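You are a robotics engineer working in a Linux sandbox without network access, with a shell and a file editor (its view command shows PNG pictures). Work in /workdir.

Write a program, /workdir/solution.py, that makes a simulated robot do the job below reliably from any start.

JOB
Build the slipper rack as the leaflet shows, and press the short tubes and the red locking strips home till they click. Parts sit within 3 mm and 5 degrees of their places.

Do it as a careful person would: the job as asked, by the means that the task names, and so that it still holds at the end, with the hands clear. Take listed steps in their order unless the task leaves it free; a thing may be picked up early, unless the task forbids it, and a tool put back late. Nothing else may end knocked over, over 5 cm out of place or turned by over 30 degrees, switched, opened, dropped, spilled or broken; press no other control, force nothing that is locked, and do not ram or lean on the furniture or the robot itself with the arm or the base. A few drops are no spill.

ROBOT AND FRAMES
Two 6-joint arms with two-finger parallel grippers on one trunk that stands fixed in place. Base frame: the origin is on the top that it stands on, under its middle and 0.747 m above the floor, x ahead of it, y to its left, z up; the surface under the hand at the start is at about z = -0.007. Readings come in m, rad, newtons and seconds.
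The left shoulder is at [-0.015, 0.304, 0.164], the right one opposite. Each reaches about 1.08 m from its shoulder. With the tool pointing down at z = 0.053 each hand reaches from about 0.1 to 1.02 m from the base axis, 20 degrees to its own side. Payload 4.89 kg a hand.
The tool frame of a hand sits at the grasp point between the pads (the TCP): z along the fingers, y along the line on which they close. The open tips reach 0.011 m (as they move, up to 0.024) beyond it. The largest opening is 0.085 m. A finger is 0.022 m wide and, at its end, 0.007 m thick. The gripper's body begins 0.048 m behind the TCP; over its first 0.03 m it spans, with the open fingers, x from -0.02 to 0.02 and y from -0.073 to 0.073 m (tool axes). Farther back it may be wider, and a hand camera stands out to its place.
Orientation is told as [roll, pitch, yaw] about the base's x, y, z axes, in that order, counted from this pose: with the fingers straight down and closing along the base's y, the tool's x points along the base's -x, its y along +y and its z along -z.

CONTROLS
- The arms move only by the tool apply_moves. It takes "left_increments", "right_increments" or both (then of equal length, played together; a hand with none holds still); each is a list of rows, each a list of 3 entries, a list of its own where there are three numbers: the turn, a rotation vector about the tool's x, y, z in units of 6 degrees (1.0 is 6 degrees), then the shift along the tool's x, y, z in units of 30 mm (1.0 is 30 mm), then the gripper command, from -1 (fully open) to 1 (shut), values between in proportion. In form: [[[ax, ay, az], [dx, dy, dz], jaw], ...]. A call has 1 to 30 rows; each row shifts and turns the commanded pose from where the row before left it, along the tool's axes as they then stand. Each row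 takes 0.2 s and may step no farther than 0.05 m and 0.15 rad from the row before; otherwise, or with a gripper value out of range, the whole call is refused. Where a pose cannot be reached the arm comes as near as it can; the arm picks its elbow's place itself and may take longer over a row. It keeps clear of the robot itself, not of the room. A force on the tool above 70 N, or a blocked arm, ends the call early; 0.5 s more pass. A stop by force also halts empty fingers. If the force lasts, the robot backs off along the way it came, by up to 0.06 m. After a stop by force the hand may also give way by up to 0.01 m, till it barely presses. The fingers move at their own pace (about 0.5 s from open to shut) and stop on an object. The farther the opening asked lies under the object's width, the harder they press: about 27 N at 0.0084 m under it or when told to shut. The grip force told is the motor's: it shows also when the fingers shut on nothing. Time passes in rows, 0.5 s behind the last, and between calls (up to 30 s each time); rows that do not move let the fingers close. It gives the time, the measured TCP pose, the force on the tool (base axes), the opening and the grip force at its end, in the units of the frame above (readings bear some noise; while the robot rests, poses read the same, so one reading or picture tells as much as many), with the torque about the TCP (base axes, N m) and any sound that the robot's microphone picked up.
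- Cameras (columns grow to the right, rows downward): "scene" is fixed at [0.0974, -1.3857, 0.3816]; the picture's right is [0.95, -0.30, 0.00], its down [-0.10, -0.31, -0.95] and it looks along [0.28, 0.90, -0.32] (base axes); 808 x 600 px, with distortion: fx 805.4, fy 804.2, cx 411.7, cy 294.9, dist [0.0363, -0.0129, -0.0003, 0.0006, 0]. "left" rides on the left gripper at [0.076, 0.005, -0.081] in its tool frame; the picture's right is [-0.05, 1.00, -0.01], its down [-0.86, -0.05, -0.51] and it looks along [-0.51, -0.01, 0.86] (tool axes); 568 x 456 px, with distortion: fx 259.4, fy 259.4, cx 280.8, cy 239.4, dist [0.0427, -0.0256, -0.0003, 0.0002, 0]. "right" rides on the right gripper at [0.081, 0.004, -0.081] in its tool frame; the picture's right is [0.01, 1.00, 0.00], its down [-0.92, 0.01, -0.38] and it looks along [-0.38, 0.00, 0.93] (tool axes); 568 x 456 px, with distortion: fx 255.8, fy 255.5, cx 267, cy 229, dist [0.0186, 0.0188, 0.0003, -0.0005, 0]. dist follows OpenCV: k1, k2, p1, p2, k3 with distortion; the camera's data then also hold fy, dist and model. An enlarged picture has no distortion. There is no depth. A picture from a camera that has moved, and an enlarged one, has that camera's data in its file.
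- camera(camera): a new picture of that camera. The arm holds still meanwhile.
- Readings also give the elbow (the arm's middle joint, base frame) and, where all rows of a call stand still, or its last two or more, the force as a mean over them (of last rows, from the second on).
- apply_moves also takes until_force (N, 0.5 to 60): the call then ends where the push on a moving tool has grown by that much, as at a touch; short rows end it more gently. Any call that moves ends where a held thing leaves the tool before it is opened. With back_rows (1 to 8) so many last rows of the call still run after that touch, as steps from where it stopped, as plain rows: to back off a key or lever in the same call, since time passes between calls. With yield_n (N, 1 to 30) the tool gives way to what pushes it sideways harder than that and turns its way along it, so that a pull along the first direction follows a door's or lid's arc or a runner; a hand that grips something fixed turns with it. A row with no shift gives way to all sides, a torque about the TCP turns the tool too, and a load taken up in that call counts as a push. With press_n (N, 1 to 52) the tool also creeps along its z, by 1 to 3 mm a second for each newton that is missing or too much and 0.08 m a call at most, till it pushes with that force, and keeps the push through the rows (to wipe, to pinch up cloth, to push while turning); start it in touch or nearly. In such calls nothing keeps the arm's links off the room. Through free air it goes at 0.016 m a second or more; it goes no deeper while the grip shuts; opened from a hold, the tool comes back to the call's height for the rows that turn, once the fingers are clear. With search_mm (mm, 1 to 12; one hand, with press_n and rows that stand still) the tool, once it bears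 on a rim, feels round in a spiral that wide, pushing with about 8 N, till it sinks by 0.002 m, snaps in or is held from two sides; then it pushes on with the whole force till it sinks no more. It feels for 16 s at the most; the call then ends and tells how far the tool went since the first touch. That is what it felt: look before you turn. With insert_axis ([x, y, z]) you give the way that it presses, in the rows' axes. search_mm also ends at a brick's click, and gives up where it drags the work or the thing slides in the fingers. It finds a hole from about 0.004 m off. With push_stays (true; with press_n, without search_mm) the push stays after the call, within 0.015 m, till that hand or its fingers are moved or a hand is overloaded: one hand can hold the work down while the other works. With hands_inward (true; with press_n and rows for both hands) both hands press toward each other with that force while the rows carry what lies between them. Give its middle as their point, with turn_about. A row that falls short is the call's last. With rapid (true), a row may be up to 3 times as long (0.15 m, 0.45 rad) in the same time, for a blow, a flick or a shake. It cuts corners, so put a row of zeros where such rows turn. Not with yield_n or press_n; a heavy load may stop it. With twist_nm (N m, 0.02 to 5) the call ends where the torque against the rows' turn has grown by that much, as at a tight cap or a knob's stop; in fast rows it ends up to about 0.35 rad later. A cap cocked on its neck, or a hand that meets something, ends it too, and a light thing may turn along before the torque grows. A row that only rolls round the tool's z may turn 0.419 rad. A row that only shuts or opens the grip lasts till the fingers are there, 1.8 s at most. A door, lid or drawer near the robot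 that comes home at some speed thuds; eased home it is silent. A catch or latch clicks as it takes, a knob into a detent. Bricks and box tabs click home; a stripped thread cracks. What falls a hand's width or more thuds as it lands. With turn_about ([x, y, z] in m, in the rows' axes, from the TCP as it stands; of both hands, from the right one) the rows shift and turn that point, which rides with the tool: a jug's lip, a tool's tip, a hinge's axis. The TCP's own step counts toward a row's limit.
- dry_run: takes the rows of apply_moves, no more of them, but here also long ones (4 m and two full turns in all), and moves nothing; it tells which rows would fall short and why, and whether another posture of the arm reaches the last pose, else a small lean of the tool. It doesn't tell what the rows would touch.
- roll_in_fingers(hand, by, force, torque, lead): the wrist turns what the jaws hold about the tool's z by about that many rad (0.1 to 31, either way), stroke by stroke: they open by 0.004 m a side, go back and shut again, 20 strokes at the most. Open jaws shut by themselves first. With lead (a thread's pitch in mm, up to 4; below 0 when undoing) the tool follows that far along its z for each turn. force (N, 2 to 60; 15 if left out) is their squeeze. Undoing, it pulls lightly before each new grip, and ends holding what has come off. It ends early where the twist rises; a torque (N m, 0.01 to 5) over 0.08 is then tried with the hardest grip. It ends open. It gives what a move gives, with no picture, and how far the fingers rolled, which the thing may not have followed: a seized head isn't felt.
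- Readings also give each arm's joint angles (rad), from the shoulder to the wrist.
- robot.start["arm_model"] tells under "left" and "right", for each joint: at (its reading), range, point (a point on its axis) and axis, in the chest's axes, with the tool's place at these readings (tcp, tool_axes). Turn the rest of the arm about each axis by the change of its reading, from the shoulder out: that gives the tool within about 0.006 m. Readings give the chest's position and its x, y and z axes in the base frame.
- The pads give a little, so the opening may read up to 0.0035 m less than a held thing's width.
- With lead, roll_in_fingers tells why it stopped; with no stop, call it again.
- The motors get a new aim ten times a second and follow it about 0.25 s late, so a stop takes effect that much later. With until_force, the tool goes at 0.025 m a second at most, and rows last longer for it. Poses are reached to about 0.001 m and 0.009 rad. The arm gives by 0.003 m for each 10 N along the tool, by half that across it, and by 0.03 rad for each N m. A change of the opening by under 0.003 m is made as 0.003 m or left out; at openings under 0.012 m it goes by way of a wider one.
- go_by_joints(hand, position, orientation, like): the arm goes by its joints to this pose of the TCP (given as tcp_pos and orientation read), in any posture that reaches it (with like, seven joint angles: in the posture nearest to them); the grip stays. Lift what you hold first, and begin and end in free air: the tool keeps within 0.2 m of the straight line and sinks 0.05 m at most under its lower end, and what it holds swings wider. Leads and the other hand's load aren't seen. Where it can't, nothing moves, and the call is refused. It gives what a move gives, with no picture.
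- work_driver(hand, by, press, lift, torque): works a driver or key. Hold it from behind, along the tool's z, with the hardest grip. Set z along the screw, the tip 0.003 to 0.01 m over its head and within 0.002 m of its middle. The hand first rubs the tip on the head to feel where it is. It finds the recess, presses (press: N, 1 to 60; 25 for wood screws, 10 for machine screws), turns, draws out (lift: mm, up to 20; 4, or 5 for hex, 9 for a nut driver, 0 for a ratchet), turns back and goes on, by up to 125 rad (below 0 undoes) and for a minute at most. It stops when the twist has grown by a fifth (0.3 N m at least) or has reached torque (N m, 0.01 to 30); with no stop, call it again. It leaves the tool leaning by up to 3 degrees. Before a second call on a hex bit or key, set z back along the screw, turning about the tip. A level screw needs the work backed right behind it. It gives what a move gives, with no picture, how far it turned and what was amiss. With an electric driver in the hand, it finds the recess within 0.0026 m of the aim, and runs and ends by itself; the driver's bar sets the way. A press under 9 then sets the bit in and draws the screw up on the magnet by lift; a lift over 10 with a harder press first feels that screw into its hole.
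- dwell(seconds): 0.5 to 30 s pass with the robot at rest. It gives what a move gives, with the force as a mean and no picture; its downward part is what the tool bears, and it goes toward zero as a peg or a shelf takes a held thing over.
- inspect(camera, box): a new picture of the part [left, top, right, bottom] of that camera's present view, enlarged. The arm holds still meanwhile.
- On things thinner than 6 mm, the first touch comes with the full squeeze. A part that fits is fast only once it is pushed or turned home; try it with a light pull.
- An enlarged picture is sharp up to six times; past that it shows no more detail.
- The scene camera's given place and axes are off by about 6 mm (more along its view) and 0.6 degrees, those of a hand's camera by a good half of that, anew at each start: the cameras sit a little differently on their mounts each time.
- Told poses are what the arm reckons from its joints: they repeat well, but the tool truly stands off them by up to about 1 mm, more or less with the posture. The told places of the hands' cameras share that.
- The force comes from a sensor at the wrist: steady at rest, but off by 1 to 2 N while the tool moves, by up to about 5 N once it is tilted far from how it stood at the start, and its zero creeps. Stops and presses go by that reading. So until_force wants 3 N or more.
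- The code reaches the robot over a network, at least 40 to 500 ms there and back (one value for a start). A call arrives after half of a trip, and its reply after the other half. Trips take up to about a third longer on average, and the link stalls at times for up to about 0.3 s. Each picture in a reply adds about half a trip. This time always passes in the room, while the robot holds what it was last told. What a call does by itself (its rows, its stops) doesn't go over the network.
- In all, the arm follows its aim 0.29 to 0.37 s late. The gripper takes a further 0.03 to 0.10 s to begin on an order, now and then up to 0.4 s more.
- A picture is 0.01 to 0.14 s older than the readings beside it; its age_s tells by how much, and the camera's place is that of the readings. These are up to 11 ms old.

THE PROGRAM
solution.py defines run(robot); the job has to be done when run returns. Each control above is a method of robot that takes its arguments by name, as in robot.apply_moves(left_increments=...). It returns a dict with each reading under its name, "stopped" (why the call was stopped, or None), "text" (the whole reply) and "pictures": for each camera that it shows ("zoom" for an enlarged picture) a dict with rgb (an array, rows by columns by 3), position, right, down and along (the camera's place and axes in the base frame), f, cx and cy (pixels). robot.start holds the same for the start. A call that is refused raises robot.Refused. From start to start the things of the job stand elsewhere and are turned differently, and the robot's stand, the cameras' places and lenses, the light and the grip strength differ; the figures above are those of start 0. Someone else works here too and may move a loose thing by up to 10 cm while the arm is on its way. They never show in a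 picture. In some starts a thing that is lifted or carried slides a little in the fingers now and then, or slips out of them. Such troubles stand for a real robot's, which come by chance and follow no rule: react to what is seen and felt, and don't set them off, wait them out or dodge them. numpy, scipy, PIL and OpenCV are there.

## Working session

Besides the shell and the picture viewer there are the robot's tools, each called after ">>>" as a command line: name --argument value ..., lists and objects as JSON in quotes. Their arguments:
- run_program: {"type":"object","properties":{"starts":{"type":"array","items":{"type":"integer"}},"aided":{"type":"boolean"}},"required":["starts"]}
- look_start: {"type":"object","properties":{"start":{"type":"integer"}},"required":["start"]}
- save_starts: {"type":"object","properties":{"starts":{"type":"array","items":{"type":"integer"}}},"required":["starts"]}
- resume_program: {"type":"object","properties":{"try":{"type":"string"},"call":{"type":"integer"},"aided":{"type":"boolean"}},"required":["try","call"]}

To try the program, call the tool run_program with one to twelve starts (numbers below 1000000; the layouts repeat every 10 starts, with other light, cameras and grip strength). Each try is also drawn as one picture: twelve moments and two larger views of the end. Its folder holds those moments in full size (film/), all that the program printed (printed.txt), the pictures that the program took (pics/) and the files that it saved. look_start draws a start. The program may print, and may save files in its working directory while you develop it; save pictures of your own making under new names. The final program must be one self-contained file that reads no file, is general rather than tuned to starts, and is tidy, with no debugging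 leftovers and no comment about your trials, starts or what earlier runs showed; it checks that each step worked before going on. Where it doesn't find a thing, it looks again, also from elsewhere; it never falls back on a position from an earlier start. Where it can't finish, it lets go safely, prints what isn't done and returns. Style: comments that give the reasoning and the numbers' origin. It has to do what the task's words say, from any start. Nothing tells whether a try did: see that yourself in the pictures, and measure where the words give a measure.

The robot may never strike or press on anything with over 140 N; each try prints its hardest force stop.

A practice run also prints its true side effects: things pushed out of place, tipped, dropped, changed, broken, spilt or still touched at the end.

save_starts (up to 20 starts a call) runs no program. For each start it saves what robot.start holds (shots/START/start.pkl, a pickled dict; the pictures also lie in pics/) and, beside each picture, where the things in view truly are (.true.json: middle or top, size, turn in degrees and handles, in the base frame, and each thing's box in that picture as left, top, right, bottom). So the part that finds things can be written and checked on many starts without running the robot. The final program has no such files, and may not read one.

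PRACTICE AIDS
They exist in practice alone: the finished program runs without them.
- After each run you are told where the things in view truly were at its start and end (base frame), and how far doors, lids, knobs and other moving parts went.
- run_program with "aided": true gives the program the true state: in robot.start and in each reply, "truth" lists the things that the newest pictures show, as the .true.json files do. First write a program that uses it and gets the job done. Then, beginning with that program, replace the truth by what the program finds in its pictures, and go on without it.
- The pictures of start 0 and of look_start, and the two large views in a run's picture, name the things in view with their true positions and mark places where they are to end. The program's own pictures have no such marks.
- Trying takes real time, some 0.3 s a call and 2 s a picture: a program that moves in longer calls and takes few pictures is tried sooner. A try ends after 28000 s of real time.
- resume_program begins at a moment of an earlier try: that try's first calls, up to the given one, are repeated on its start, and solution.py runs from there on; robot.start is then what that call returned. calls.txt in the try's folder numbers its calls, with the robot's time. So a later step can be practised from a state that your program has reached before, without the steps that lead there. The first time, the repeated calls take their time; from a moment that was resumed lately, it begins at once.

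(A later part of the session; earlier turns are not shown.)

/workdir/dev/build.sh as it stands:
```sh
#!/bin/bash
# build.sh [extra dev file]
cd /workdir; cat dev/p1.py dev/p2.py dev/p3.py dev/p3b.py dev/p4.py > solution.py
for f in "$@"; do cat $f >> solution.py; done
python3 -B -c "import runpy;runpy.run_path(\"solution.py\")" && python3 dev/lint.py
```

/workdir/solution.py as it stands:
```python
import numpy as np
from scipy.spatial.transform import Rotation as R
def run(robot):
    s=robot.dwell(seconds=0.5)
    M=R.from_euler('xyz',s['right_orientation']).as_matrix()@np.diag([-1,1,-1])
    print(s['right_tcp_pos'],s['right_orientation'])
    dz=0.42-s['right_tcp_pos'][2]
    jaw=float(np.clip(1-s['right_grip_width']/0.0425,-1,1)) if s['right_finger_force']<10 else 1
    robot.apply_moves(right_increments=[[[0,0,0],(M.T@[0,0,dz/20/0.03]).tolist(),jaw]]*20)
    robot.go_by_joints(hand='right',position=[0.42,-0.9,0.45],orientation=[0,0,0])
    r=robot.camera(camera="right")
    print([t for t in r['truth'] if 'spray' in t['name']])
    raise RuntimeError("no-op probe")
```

```bash
cd /workdir; dev/build.sh; sed -n 1,422p dev/p2.py
```

```text
NO ATTR {'TOP', 'append', 'CELL'}
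lines 1721 long []

# ---------------------------------------------------------------------------------------- vision
# An outline is a list of edge points with their directions, running so that the thing lies on
# the left as the camera sees it.

def stroke(start, end, count):
    start, end = np.array(start, float), np.array(end, float)
    along = (np.arange(count)[:, None] + 0.8) / (count + 0.6)   # keeps off the corners
    return np.c_[start + along * (end - start), np.tile(unit(end - start), (count, 1))]


def strokes(corners, count):
    return np.vstack([stroke(start, end, count) for start, end in zip(corners, corners[1:])])


def arc(middle, radius, first, last, count):
    angles = first + (np.arange(count) + 0.5) / count * (last - first)
    out = np.c_[np.cos(angles), np.sin(angles), 0 * angles]
    return np.c_[middle + radius * out, np.sign(last - first) * np.cross(Z, out)]


def and_turned(*pieces):
    """The pieces and their copies half a turn round."""
    edges = np.vstack(pieces)
    return np.vstack([edges, edges * [-1, -1, 1, -1, -1, 1]])


def top_outlines():
    """The upper faces of the things that are found by them."""
    inner, outer = SOCKET_Y - RAIL_HALF, SOCKET_Y + RAIL_HALF
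    base = [stroke((0.078, outer, RAIL_TOP), (-0.078, outer, RAIL_TOP), 24)]
    for i in range(-2, 3):
        x = i * SLAT_PITCH + SLAT_HALF
        base.append(stroke((x, -inner, SLAT_TOP), (x, inner, SLAT_TOP), 14))
        if i < 2:
            base.append(stroke((x, inner, RAIL_TOP), (x + SLAT_PITCH - 2 * SLAT_HALF, inner, RAIL_TOP), 4))
    for x in (SOCKET_X, -SOCKET_X):
        base.append(arc((x, SOCKET_Y, SOCKET_TOP - 0.001), BORE_R, np.pi, -np.pi, 14))
        base.append(arc((x, SOCKET_Y, SOCKET_TOP - 0.0005), SOCKET_R, -np.pi, np.pi, 14))
    h, z = BAR_HALF, BAR_TOP
    bar = [stroke((BAR_BODY, h, z), (-BAR_BODY, h, z), 24), and_turned(arc((SOCKET_X, 0, z), h, -2.1, 2.1, 12))]
    stops = [-BAR_BODY] + [i * NOTCH_PITCH + a * NOTCH_HALF for i in range(-2, 3) for a in (-1, 1)] + [BAR_BODY]
    bar += [stroke((a, -h, z), (b, -h, z), 3) for a, b in zip(stops[::2], stops[1::2])]
    bar += [strokes([(a, -h, z), (a, NOTCH_WALL, z), (b, NOTCH_WALL, z), (b, -h, z)], 3)
            for a, b in zip(stops[1::2], stops[2::2])]
    rest = [stroke((REST_X, (i + 0.17) * REST_PITCH, REST_TOP), (REST_X, (i + 0.83) * REST_PITCH, REST_TOP), 5)
            for i in range(-2, 2)] + [stroke((0.065, REST_Y, 0.003), (-0.065, REST_Y, 0.003), 16)]
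    rise = LEAFLET_FACE[:3, 2] * 0.12
    leaflet = [stroke(LEAFLET_HALF * Y, -LEAFLET_HALF * Y, 60),
               stroke(-LEAFLET_HALF * Y, rise - LEAFLET_HALF * Y, 10),
               stroke(rise + LEAFLET_HALF * Y, LEAFLET_HALF * Y, 10)]
    return {"base": and_turned(*base), "bar": np.vstack(bar), "rest": and_turned(*rest),
            "leaflet": np.vstack(leaflet)}


def bar_marks():
    """Round ends, bores, pins and notches tell how a bar has tumbled. Gives their edges, and the way
    that each faces."""

    def step(x, y, half, rise):
        return strokes([(x + a * half, y, BAR_TOP + b * rise) for a, b in ((1, 0), (1, 1), (-1, 1), (-1, 0))], 2)

    marks = [(and_turned(arc(SOCKET_X * X, BORE_R, -np.pi, np.pi, 14), arc(SOCKET_X * X, BAR_HALF, 2, -2, 6)), -Z),
             (and_turned(arc((SOCKET_X, 0, BAR_TOP), BAR_HALF, -2, 2, 6)), Z)]
    for a, b in CORNERS:
        flank = stroke(*[(a * STRIP_HALF, 0, z) for z in (0, BAR_TOP)[::a * b]], 6)
        marks += [(flank, -b * Y), (step(a * SOCKET_X, 0, b * PIN / 2, PIN), Z - 0.4 * b * Y)]
    marks += [(step(i * NOTCH_PITCH, -BAR_HALF, NOTCH_HALF, -NOTCH_DEPTH), -Y) for i in range(-2, 3)]
    return np.vstack([np.c_[edges, np.tile(facing, (len(edges), 1))] for edges, facing in marks])


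TOP_OUTLINES, BAR_MARKS = top_outlines(), bar_marks()


def rod_outline(half, radius, eyes):
    """A rod along x, from each eye: its two flanks and the rims of its ends as far as they show."""
    toward = unit(eyes * [0, 1, 1])[:, None]
    side = np.cross(toward, X)
    front, back = np.linspace(-0.9, 0.9, 7)[:, None], np.linspace(1.2, 2 * np.pi - 1.2, 13)[:, None]
    pieces = []
    for sign in (1, -1):
        pieces.append((np.linspace(-0.95, 0.95, 30)[:, None] * half * X - sign * radius * side, sign * X, True))
        beyond = sign * eyes[:, :1] - half
        hidden = -beyond > length(eyes[:, None, 1:])   # the chamfer faces away from the eye
        face_shows = beyond > 0.3 * length(eyes[:, None, 1:])
        for x, r, angles, way, shows in ((half - CHAMFER, radius, front, sign, hidden),
                                         (half, radius - CHAMFER, front, sign, ~hidden),
                                         (half, radius - CHAMFER, back, -sign, face_shows)):
            pieces.append((sign * x * X + r * (np.cos(angles) * toward + np.sin(angles) * side),
                           way * (np.cos(angles) * side - np.sin(angles) * toward), shows))
    pieces = [(points, run + 0 * points, np.broadcast_to(shows, points.shape[:2])) for points, run, shows in pieces]
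    return [np.concatenate(column, 1) for column in zip(*pieces)]


def box_outline(middle, half, eyes, counts):
    """Silhouette of a box: the edges between a face that the eye sees and one that it doesn't."""
    points, directions, used = [], [], []
    for axis, (a, b) in itertools.product(range(3), CORNERS):
        run, first, second = np.roll(np.eye(3), -axis, 0) * [[1], [a], [b]]
        centre = middle + (first + second) * half
        edge = stroke(centre - run * half, centre + run * half, counts[axis])[:, :3]
        sees_first, sees_second = (eyes - centre) @ first > 0, (eyes - centre) @ second > 0
        points.append(np.broadcast_to(edge, (len(eyes),) + edge.shape))
        directions.append(np.where(sees_first, 1, -1)[:, None, None] * np.cross(first, second) + 0 * edge)
        used.append(np.repeat((sees_first != sees_second)[:, None], len(edge), 1))
    return np.concatenate(points, 1), np.concatenate(directions, 1), np.concatenate(used, 1)


def outline(thing, eyes):
    """Edge points, their directions and which of them count, for each eye; all in the thing's frame."""
    k = thing.scale
    if thing.kind in RODS:   # the outermost millimetre of a lying one mirrors the bench
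        half, radius = np.multiply(RODS[thing.kind], k)
        return rod_outline(half, radius - 0.0009 * (thing.channel == "grey"), eyes)
    if thing.kind == "bar" and thing.roll():
        body = box_outline(BAR_TOP / 2 * Z * k, np.array([BAR_BODY, BAR_HALF, BAR_TOP / 2]) * k, eyes, (20, 0, 0))
        points, directions, facing = np.split(np.tile(BAR_MARKS, (len(eyes), 1, 1)), 3, 2)
        marks = points * k, directions, ((eyes[:, None] - points * k) * facing).sum(2) > 0.05
        return [np.concatenate(pair, 1) for pair in zip(body, marks)]
    if thing.kind not in TOP_OUTLINES:
        middle, half, _ = BULK[thing.kind][0]
        return box_outline(np.multiply(middle, k), np.multiply(half, k), eyes, (20, 9, 2))
    edges = np.tile(TOP_OUTLINES[thing.kind], (len(eyes), 1, 1))
    if thing.kind == "rest":   # its sides are as brown as its top: where one shows, its foot is the edge
        edges[..., 2] *= ((eyes[:, None] - edges[..., :3]) * np.cross(Z, edges[..., 3:])).sum(2) > 0
    return edges[..., :3] * (1 if thing.kind == "leaflet" else k), edges[..., 3:], np.ones(edges.shape[:2], bool)


def blocked(eye, points, boxes):
    """Which points lie behind one of the boxes, seen from the eye."""
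    hidden = np.zeros(len(points), bool)
    for pose, half, rounding in boxes:
        origin, rays = (eye - pose[:3, 3]) @ pose[:3, :3], (points - eye) @ pose[:3, :3] + 1e-12
        low, high = (-half - rounding - origin) / rays, (half + rounding - origin) / rays
        enter, leave = np.minimum(low, high).max(1), np.maximum(low, high).min(1)
        hidden |= (enter < leave) & (leave > 0) & (enter < 0.99)
    return hidden


def sample(image, pixels):
    """Bilinear values of an image at pixels (n x m x 2)."""
    pixels = pixels.astype(np.float32)
    return np.concatenate([cv2.remap(image, part[..., 0], part[..., 1], cv2.INTER_LINEAR)
                           for part in np.array_split(pixels, len(pixels) // 30000 + 1)])


class View:
    """A picture from the hand camera."""

    def __init__(self, picture, opening, arm):
        self.arm, self.told = arm, camera_pose(picture) @ inv(arm.camera)
        self.place()
        self.focal = np.array([picture["f"], picture.get("fy", picture["f"])])
        self.centre = np.array([picture["cx"], picture["cy"]]) - 0.5   # told from the pixels' corner
        self.lens = np.array(picture.get("dist", np.zeros(5)), float)
        self.rgb = cv2.GaussianBlur(np.asarray(picture["rgb"], np.float32), (0, 0), 0.7)
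        red, green, _ = np.moveaxis(self.rgb, 2, 0)
        # Edges are weighed against the light around them, so that shadows don't matter.
        self.light = cv2.GaussianBlur((red + green) / 2, (0, 0), 3) + 15
        self.tint = np.log((red + 1) / (green + 1))   # 0.13 to 0.23 under the cast on the bench, as far over it on wood
        # White stands out from the green bench best in red light; red and wood do so by their hue.
        # Steel mirrors its surroundings, and may differ from them either way in either. Lying flat,
        # it mirrors the grey ceiling.
        self.channels = {"white": [red.copy()], "red": [red - green], "steel": [red.copy(), red - green],
                         "grey": [0.3 * self.light * np.exp(-((self.tint - arm.cast) / 0.09) ** 2)]}
        self.open = self._past_hand(opening)
        self._slopes = {}

    def place(self):
        """Works out where tool and camera truly were, by what is known of the arm's errors."""
        self.tool = self.arm.correct([self.told], 1)[0]
        self.pose = self.tool @ self.arm.camera @ self.arm.mount
        self.eye = self.pose[:3, 3]

    def _past_hand(self, opening):
        """1 for the pixels that the fingers leave free, else 0."""
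        rows, columns = self.light.shape
        grid = np.dstack(np.meshgrid(np.arange(1.5, columns, 4), np.arange(1.5, rows, 4)))
        rays = np.dstack([(grid - self.centre) / self.focal, np.ones(grid.shape[:2])])
        boxes = [(self.tool @ shift(0, side * (opening / 2 + y), z), np.array(half), 0.0) for side in (1, -1)
                 for y, z, half in ((0.005, 0.002, (0.013, 0.006, 0.024)), (0.02, -0.03, (0.016, 0.018, 0.018)),
                                    (0.033, -0.055, (0.021, 0.032, 0.02)))]
        boxes.append((self.tool @ shift(z=-PALM - 0.02), np.array([0.021, 0.073, 0.02]), 0.0))
        free = ~blocked(self.eye, apply(self.pose, rays.reshape(-1, 3)), boxes).reshape(grid.shape[:2])
        free[[0, -1]] = free[:, [0, -1]] = False
        return cv2.resize(free.astype(np.float32), (columns, rows), interpolation=cv2.INTER_NEAREST)

    def project(self, points):
        local = (points - self.eye) @ self.pose[:3, :3]
        ideal = np.clip(local[..., :2] / np.maximum(local[..., 2:], 1e-4), -3, 3)
        r2 = np.minimum((ideal ** 2).sum(-1, keepdims=True), 2.6)   # the lens model ends at the corners
        k1, k2, p1, p2 = self.lens[:4]
        bent = ideal * (1 + k1 * r2 + k2 * r2 ** 2 + 2 * (ideal @ [p2, p1])[..., None]) + r2 * [p2, p1]
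        return self.centre + self.focal * bent

    def edge_pixels(self, points, directions):
        """Pixels of edge points, and the unit normals there that point into the thing."""
        pixels = self.project(points)
        run = unit(self.project(points + 2e-4 * directions) - pixels)
        return pixels, np.stack([run[..., 1], -run[..., 0]], -1)

    def slopes(self, channel, blur):
        if (channel, blur) not in self._slopes:
            slope = squashed_slopes(self.channels[channel], self.light, self.open)
            if blur:
                slope = cv2.GaussianBlur(slope, (0, 0), blur) * np.hypot(1, blur / 1.6)
            self._slopes[channel, blur] = slope
        return self._slopes[channel, blur]


def squashed_slopes(images, light, free):
    """A channel's gradient, its size squashed to under 1 so that faint edges count too."""
    images = [cv2.GaussianBlur(image, (0, 0), 0.8) for image in images]
    slopes = [np.dstack([cv2.Sobel(image, -1, 1, 0), cv2.Sobel(image, -1, 0, 1)]) / 8 for image in images]
    slope = slopes[0] if len(slopes) == 1 else sum(map(doubled, slopes))
    return slope * (free / (length(slope) + 0.04 * light + 1e-6))[..., None]   # half way at 4 % a pixel


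def doubled(slopes):
    """Slopes at twice their angle, so that an edge counts the same whichever side is the lighter."""
    x, y = np.moveaxis(slopes, -1, 0)
    return np.stack([x * x - y * y, 2 * x * y], -1) / (length(slopes)[..., None] + 1e-6)


def scores(views, thing, poses, blur):
    """How well the thing's edges agree with the views at each of many poses, about 0 to 1."""
    total, count = 0.0, 0.0
    for view in views:
        points, directions, used = outline(thing, apply(inv(poses), view.eye[None])[:, 0])
        keep = used.any(0)
        pixels, normals = view.edge_pixels(apply(poses, points[:, keep]),
                                           directions[:, keep] @ np.swapaxes(poses[:, :3, :3], 1, 2))
        slope = sample(view.slopes(thing.channel, blur), pixels)
        across = (slope * (doubled(normals) if thing.channel == "steel" else normals)).sum(-1)
        total = total + (across * used[:, keep]).sum(1)
        count = count + (np.maximum(sample(view.open, pixels), 0.3) * used[:, keep]).sum(1)
    return total / count


def best_of(views, thing, poses, blur):
    """The one of many poses in which the thing agrees best with the views."""
    batches = np.array_split(poses, len(poses) // 3000 + 1)
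    return poses[np.concatenate([scores(views, thing, batch, blur) for batch in batches]).argmax()]


def propped(views, part):
    """A fallen part may lie on other things with either end. Gives the pose that suits all views,
    of those that look the same in the first."""
    ends = part.ends()
    sight = views[0].eye - ends
    rises = np.array(list(itertools.product(np.arange(0, 0.07, 0.003), repeat=2)))
    ends = ends + rises[..., None] * sight / sight[:, 2:]
    along = unit(ends[:, 1] - ends[:, 0])
    across = unit(np.cross(Z, along))
    poses = np.tile(np.eye(4), (len(ends), 1, 1))
    poses[:, :3] = np.stack([along, across, np.cross(along, across), ends.mean(1)], 2)
    return best_of(views, part, poses @ inv(poses[0]) @ part.pose, 1.0)


def scan(views, thing, window, yaws, count=1):
    """The best places for a thing that is shifted within the window (x from, to, y from, to) and
    turned about the vertical: (score, pose), best first. Its outline is slid over the views,
    redrawn as from straight above at the outline's height."""
    cell = 0.002
    level = shift(*-thing.pose[:2, 3]) @ thing.pose
    points, directions, used = outline(thing, apply(inv(level), np.array([[0.0, 0.0, 5.0]])))
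    points, directions = apply(level, points[used]), directions[used] @ level[:3, :3].T
    height = np.median(points[:, 2])
    points, directions = (a[np.abs(points[:, 2] - height) < 0.016] for a in (points, directions))
    border = int(length(points[:, :2]).max() / cell) + 2
    xs, ys = (np.arange(a - border * cell, b + (border + 0.5) * cell, cell) for a, b in (window[:2], window[2:]))
    ground = np.stack(np.meshgrid(xs, ys, [height]), -1)[:, :, 0]
    field, seen = 0.0, 0.0
    for view in views:
        pixels = view.project(ground)
        free = cv2.erode(sample(view.open, pixels), np.ones((3, 3)))
        field = field + squashed_slopes([sample(image, pixels) for image in view.channels[thing.channel]],
                                        sample(view.light, pixels) * 1.5, free)
        seen = seen + free
    field = (field / np.maximum(seen, 1)[..., None]).astype(np.float32)
    best, best_yaw = -np.inf, 0.0
    for yaw in yaws:
        spin = turn(Z, yaw)[:3, :3]
        cells = np.round((points @ spin.T)[:, :2] / cell).astype(int) + border
        normals = unit(np.cross(Z, directions @ spin.T)[:, :2])
        template = np.zeros((2 * border + 1, 2 * border + 1, 2), np.float32)
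        np.add.at(template, (cells[:, 1], cells[:, 0]), normals)
        marks = cv2.matchTemplate(field, template, cv2.TM_CCORR) / len(points)
        best, best_yaw = np.maximum(marks, best), np.where(marks > best, yaw, best_yaw)
    found = []
    for _ in range(count):
        row, column = np.unravel_index(best.argmax(), best.shape)
        yaw = best_yaw[row, column]
        found.append((best[row, column], flat(xs[column + border], ys[row + border], 0, yaw) @ level))
        reach = np.array([np.cos(yaw), np.sin(yaw)]) * border   # the same thing, slid along itself
        cv2.line(best, *(tuple(int(v) for v in (column, row) + a * reach) for a in (1, -1)), -1.0, 11)
    return found


def find_edges(view, thing, others, reach):
    """Looks for the thing's edges within reach (m) of where they should be. Gives the outline's
    points in sight, the edge pixel for each, its normal, and how plain the edge is (0 to 1)."""
    points, directions, used = outline(thing, apply(inv(thing.pose), view.eye[None]))
    points, directions = points[used], directions[used]
    world = apply(thing.pose, points)
    pixels, normals = view.edge_pixels(world, directions @ thing.pose[:3, :3].T)
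    shown = (sample(view.open, pixels[None])[0] > 0.99) & ~blocked(
        view.eye, world, [box for other in others if other is not thing for box in other.boxes()])
    world, pixels, normals = world[shown], pixels[shown], normals[shown]
    if not len(world):
        return world, pixels, normals, np.zeros(0)
    width = np.maximum(reach * view.focal[0] / ((world - view.eye) @ view.pose[:3, 2]), 1.5)[:, None]
    steps = spread(width.max() + 1.5, 0.5)
    line = pixels[:, None] + steps[:, None] * normals[:, None]
    sideways = normals[:, None, ::-1] * [1, -1]
    profile = np.dstack([sum(sample(image, line + a * sideways) for a in (-1.5, 0, 1.5)) / 3
                         for image in view.channels[thing.channel]])
    slope = np.gradient(profile, 0.5, axis=1) / sample(view.light, pixels[:, None])[..., None]
    slope = length(slope) if thing.channel == "steel" else np.maximum(slope[..., 0], 0)
    before, here, after = slope[:, :-2], slope[:, 1:-1], slope[:, 2:]
    plain = here / (here + 0.025) * (here >= before) * (here > after) * (np.abs(steps[1:-1]) <= width)
    pick = np.arange(len(world)), (plain * np.exp(-0.5 * (steps[1:-1] / width) ** 2)).argmax(1)
    fine = 0.25 * (after[pick] - before[pick]) / np.maximum(2 * here[pick] - before[pick] - after[pick], 1e-9)
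    return world, pixels + (steps[1:-1][pick[1]] + np.clip(fine, -0.25, 0.25))[:, None] * normals, normals, plain[pick]


def place_by_ends(view, rod, freedom):
    """Moves a rod, as little as its freedom suggests, so that its ends lie where they show: at the
    first edge that is met on the way out along it. Edges behind it can't mislead this."""
    half, radius = np.multiply(RODS[rod.kind], rod.scale)
    eye = apply(inv(rod.pose), view.eye[None])[0]
    toward, angles = unit(eye * [0, 1, 1]), np.linspace(-0.8, 0.8, 9)[:, None]
    ring = radius * (np.cos(angles) * toward + np.sin(angles) * np.cross(toward, X))
    effects, misses = [], []
    for sign in (1, -1):
        rim = sign * (half - CHAMFER) * X + ring
        ray = unit(rim[4] - eye)
        if sign * ray[0] > -0.3 and length(apply(inv(view.tool) @ rod.pose, rim)[4]) < 0.04:
            continue   # it mirrors the fingers there, so that only the end's face would stand out
        across = unit(sign * (X - ray[0] * ray))
        steps = spread(0.018, 0.0001)   # across the line of sight
        pixels = view.project(apply(rod.pose, rim + (steps / across[0])[:, None, None] * X))
        run = unit(pixels[-1] - pixels[0])
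        change = np.median(length(sample(view.rgb, pixels + run) - sample(view.rgb, pixels - run))
                           * sample(view.open, pixels) / (sample(view.light, pixels) + 1), 1)
        # Along the steel the colour changes by 5 % in two pixels at most, at an end by 10 to 60 %.
        edges = np.flatnonzero((change[:-1] > np.quantile(change, 0.2) + 0.07) & (np.diff(change) < 0))
        if len(edges):
            effects.append(np.r_[across, np.cross(rim[4], across)] * freedom)
            misses.append(steps[edges[0]])
    if misses:
        rod.pose = rod.pose @ nudge(np.linalg.pinv(effects) @ misses * freedom)


def looks_round(view, rod):
    """Whether there is round steel where a rod is thought to be. A slat or a notch has the same
    outline, but its shade changes by 2 % at most in a tenth of the radius; a tube's, by 4 to 20 %."""
    half, radius = np.multiply(RODS[rod.kind], rod.scale)
    side = unit(np.cross(apply(inv(rod.pose), view.eye[None])[0], X))
    pixels = view.project(apply(rod.pose, spread(0.98, 0.02)[:, None, None] * half * X
                                + spread(0.8, 0.1)[:, None] * radius * side))
    shades = np.log(sample(view.rgb, pixels)[sample(view.open, pixels).min(1) > 0.99].sum(2) + 10)
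    return not len(shades) or np.median(np.abs(np.diff(shades))) > 0.028


def faces_agree(views, strip):
    """Whether a strip's underside is the face that it is thought to be. Only that face has holes.
    They are darker by a fifth at least, while a plain face varies by 7 %."""
    eyes = apply(inv(strip.pose), np.array([view.eye for view in views]))
    best = np.abs(unit(eyes)[:, 2]).argmax()
    view, sees_top = views[best], eyes[best, 2] > 0
    spots = [[(x + along, 0, STRIP_TOP * sees_top) for along in spread(0.01, 0.001)] for x in (SOCKET_X, -SOCKET_X)]
    red = sample(view.rgb, view.project(apply(strip.pose, np.multiply(spots, strip.scale))))[..., 0]
    return (red.min(1) < 0.85 * np.median(red, 1)).all() != sees_top


def fit(views, thing, freedom, others=(), reaches=(0.003, 0.002, 0.001, 0.001), riders=(), seen_at=None):
    """Moves the thing so that its outline lies on the edges in the views. Freedom tells how far
    each of its six coordinates is in doubt. Riders are things fixed to it, whose edges count as its
    own. With seen_at, the pose in which each view by itself shows the thing, the kit's scale and the
    errors of arm and camera are fitted too, so that the views come to agree.
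    Gives, for each view, the share of the outline in sight that lies on an edge."""
    arm, calibrate = views[0].arm, seen_at is not None
    pose, scale, mount, zeros = thing.pose, thing.scale, arm.mount, arm.zeros
    doubt = np.r_[freedom, [0.05, 0.005, 0.005, 0.01] + [0.01] * 3 + [0.001] * 4 if calibrate else []] + 1e-7

    def misses(values, matches):
        thing.pose = pose @ nudge(values[:6])
        if calibrate:
            thing.scale = scale * (1 + values[6])
            arm.mount, arm.zeros = mount @ nudge(values[7:13]), zeros + values[13:]
            for view in views:
                view.place()
        return np.concatenate([((view.project(apply(thing.pose, points * thing.scale)) - pixels) * normals).sum(1)
                               for view, (points, pixels, normals, _) in zip(views, matches)])

    values = np.zeros(len(doubt))
    # An edge is good to half a pixel, or from near by to 0.25 mm, as the corners are rounded.
    fuzz = 0.0008 if thing.channel == "grey" else 0.00025
    for reach in reaches:
        matches, noise = [], []
        for view, start in zip(views, seen_at or [thing.pose] * len(views)):
            whole = [thing.at(start)] + [rider.at(start @ inv(pose) @ rider.pose) for rider in riders]
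            points, *rest = map(np.concatenate, zip(*[find_edges(view, piece, whole[1:] + list(others), reach)
                                                      for piece in whole]))
            matches.append((apply(inv(start), points) / thing.scale, *rest))
            noise = np.r_[noise, np.hypot(0.5, fuzz * view.focal[0] / length(points - view.eye))]
        seen_at = None
        plain = np.concatenate([match[3] for match in matches])
        slopes = np.transpose([misses(values + step, matches) - misses(values - step, matches)
                               for step in np.eye(len(values)) * 1e-5]) / 2e-5
        for _ in range(4):
            miss = misses(values, matches)
            weights = plain ** 2 / (noise ** 2 + (miss * 0.001 / reach) ** 2 * 2)
            weights /= 1 + (miss / noise * 0.0004 / reach) ** 2
            values = values - np.linalg.solve(slopes.T * weights @ slopes + np.diag(doubt ** -2),
                                              slopes.T @ (weights * miss) + values / doubt ** 2)
        miss = misses(values, matches)
    hits = np.split((np.abs(miss) < 2 * noise) & (plain > 0.35), np.cumsum([len(match[0]) for match in matches])[:-1])
    return np.array([hit.sum() / max(len(hit), 20) for hit in hits])
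```

```bash
cd /workdir; cp solution.py tmp/solution_049.py; grep -c "" solution.py; grep -n -i -E "truth|pickle|open\(|debug|TODO" solution.py
```

```text
1721
```

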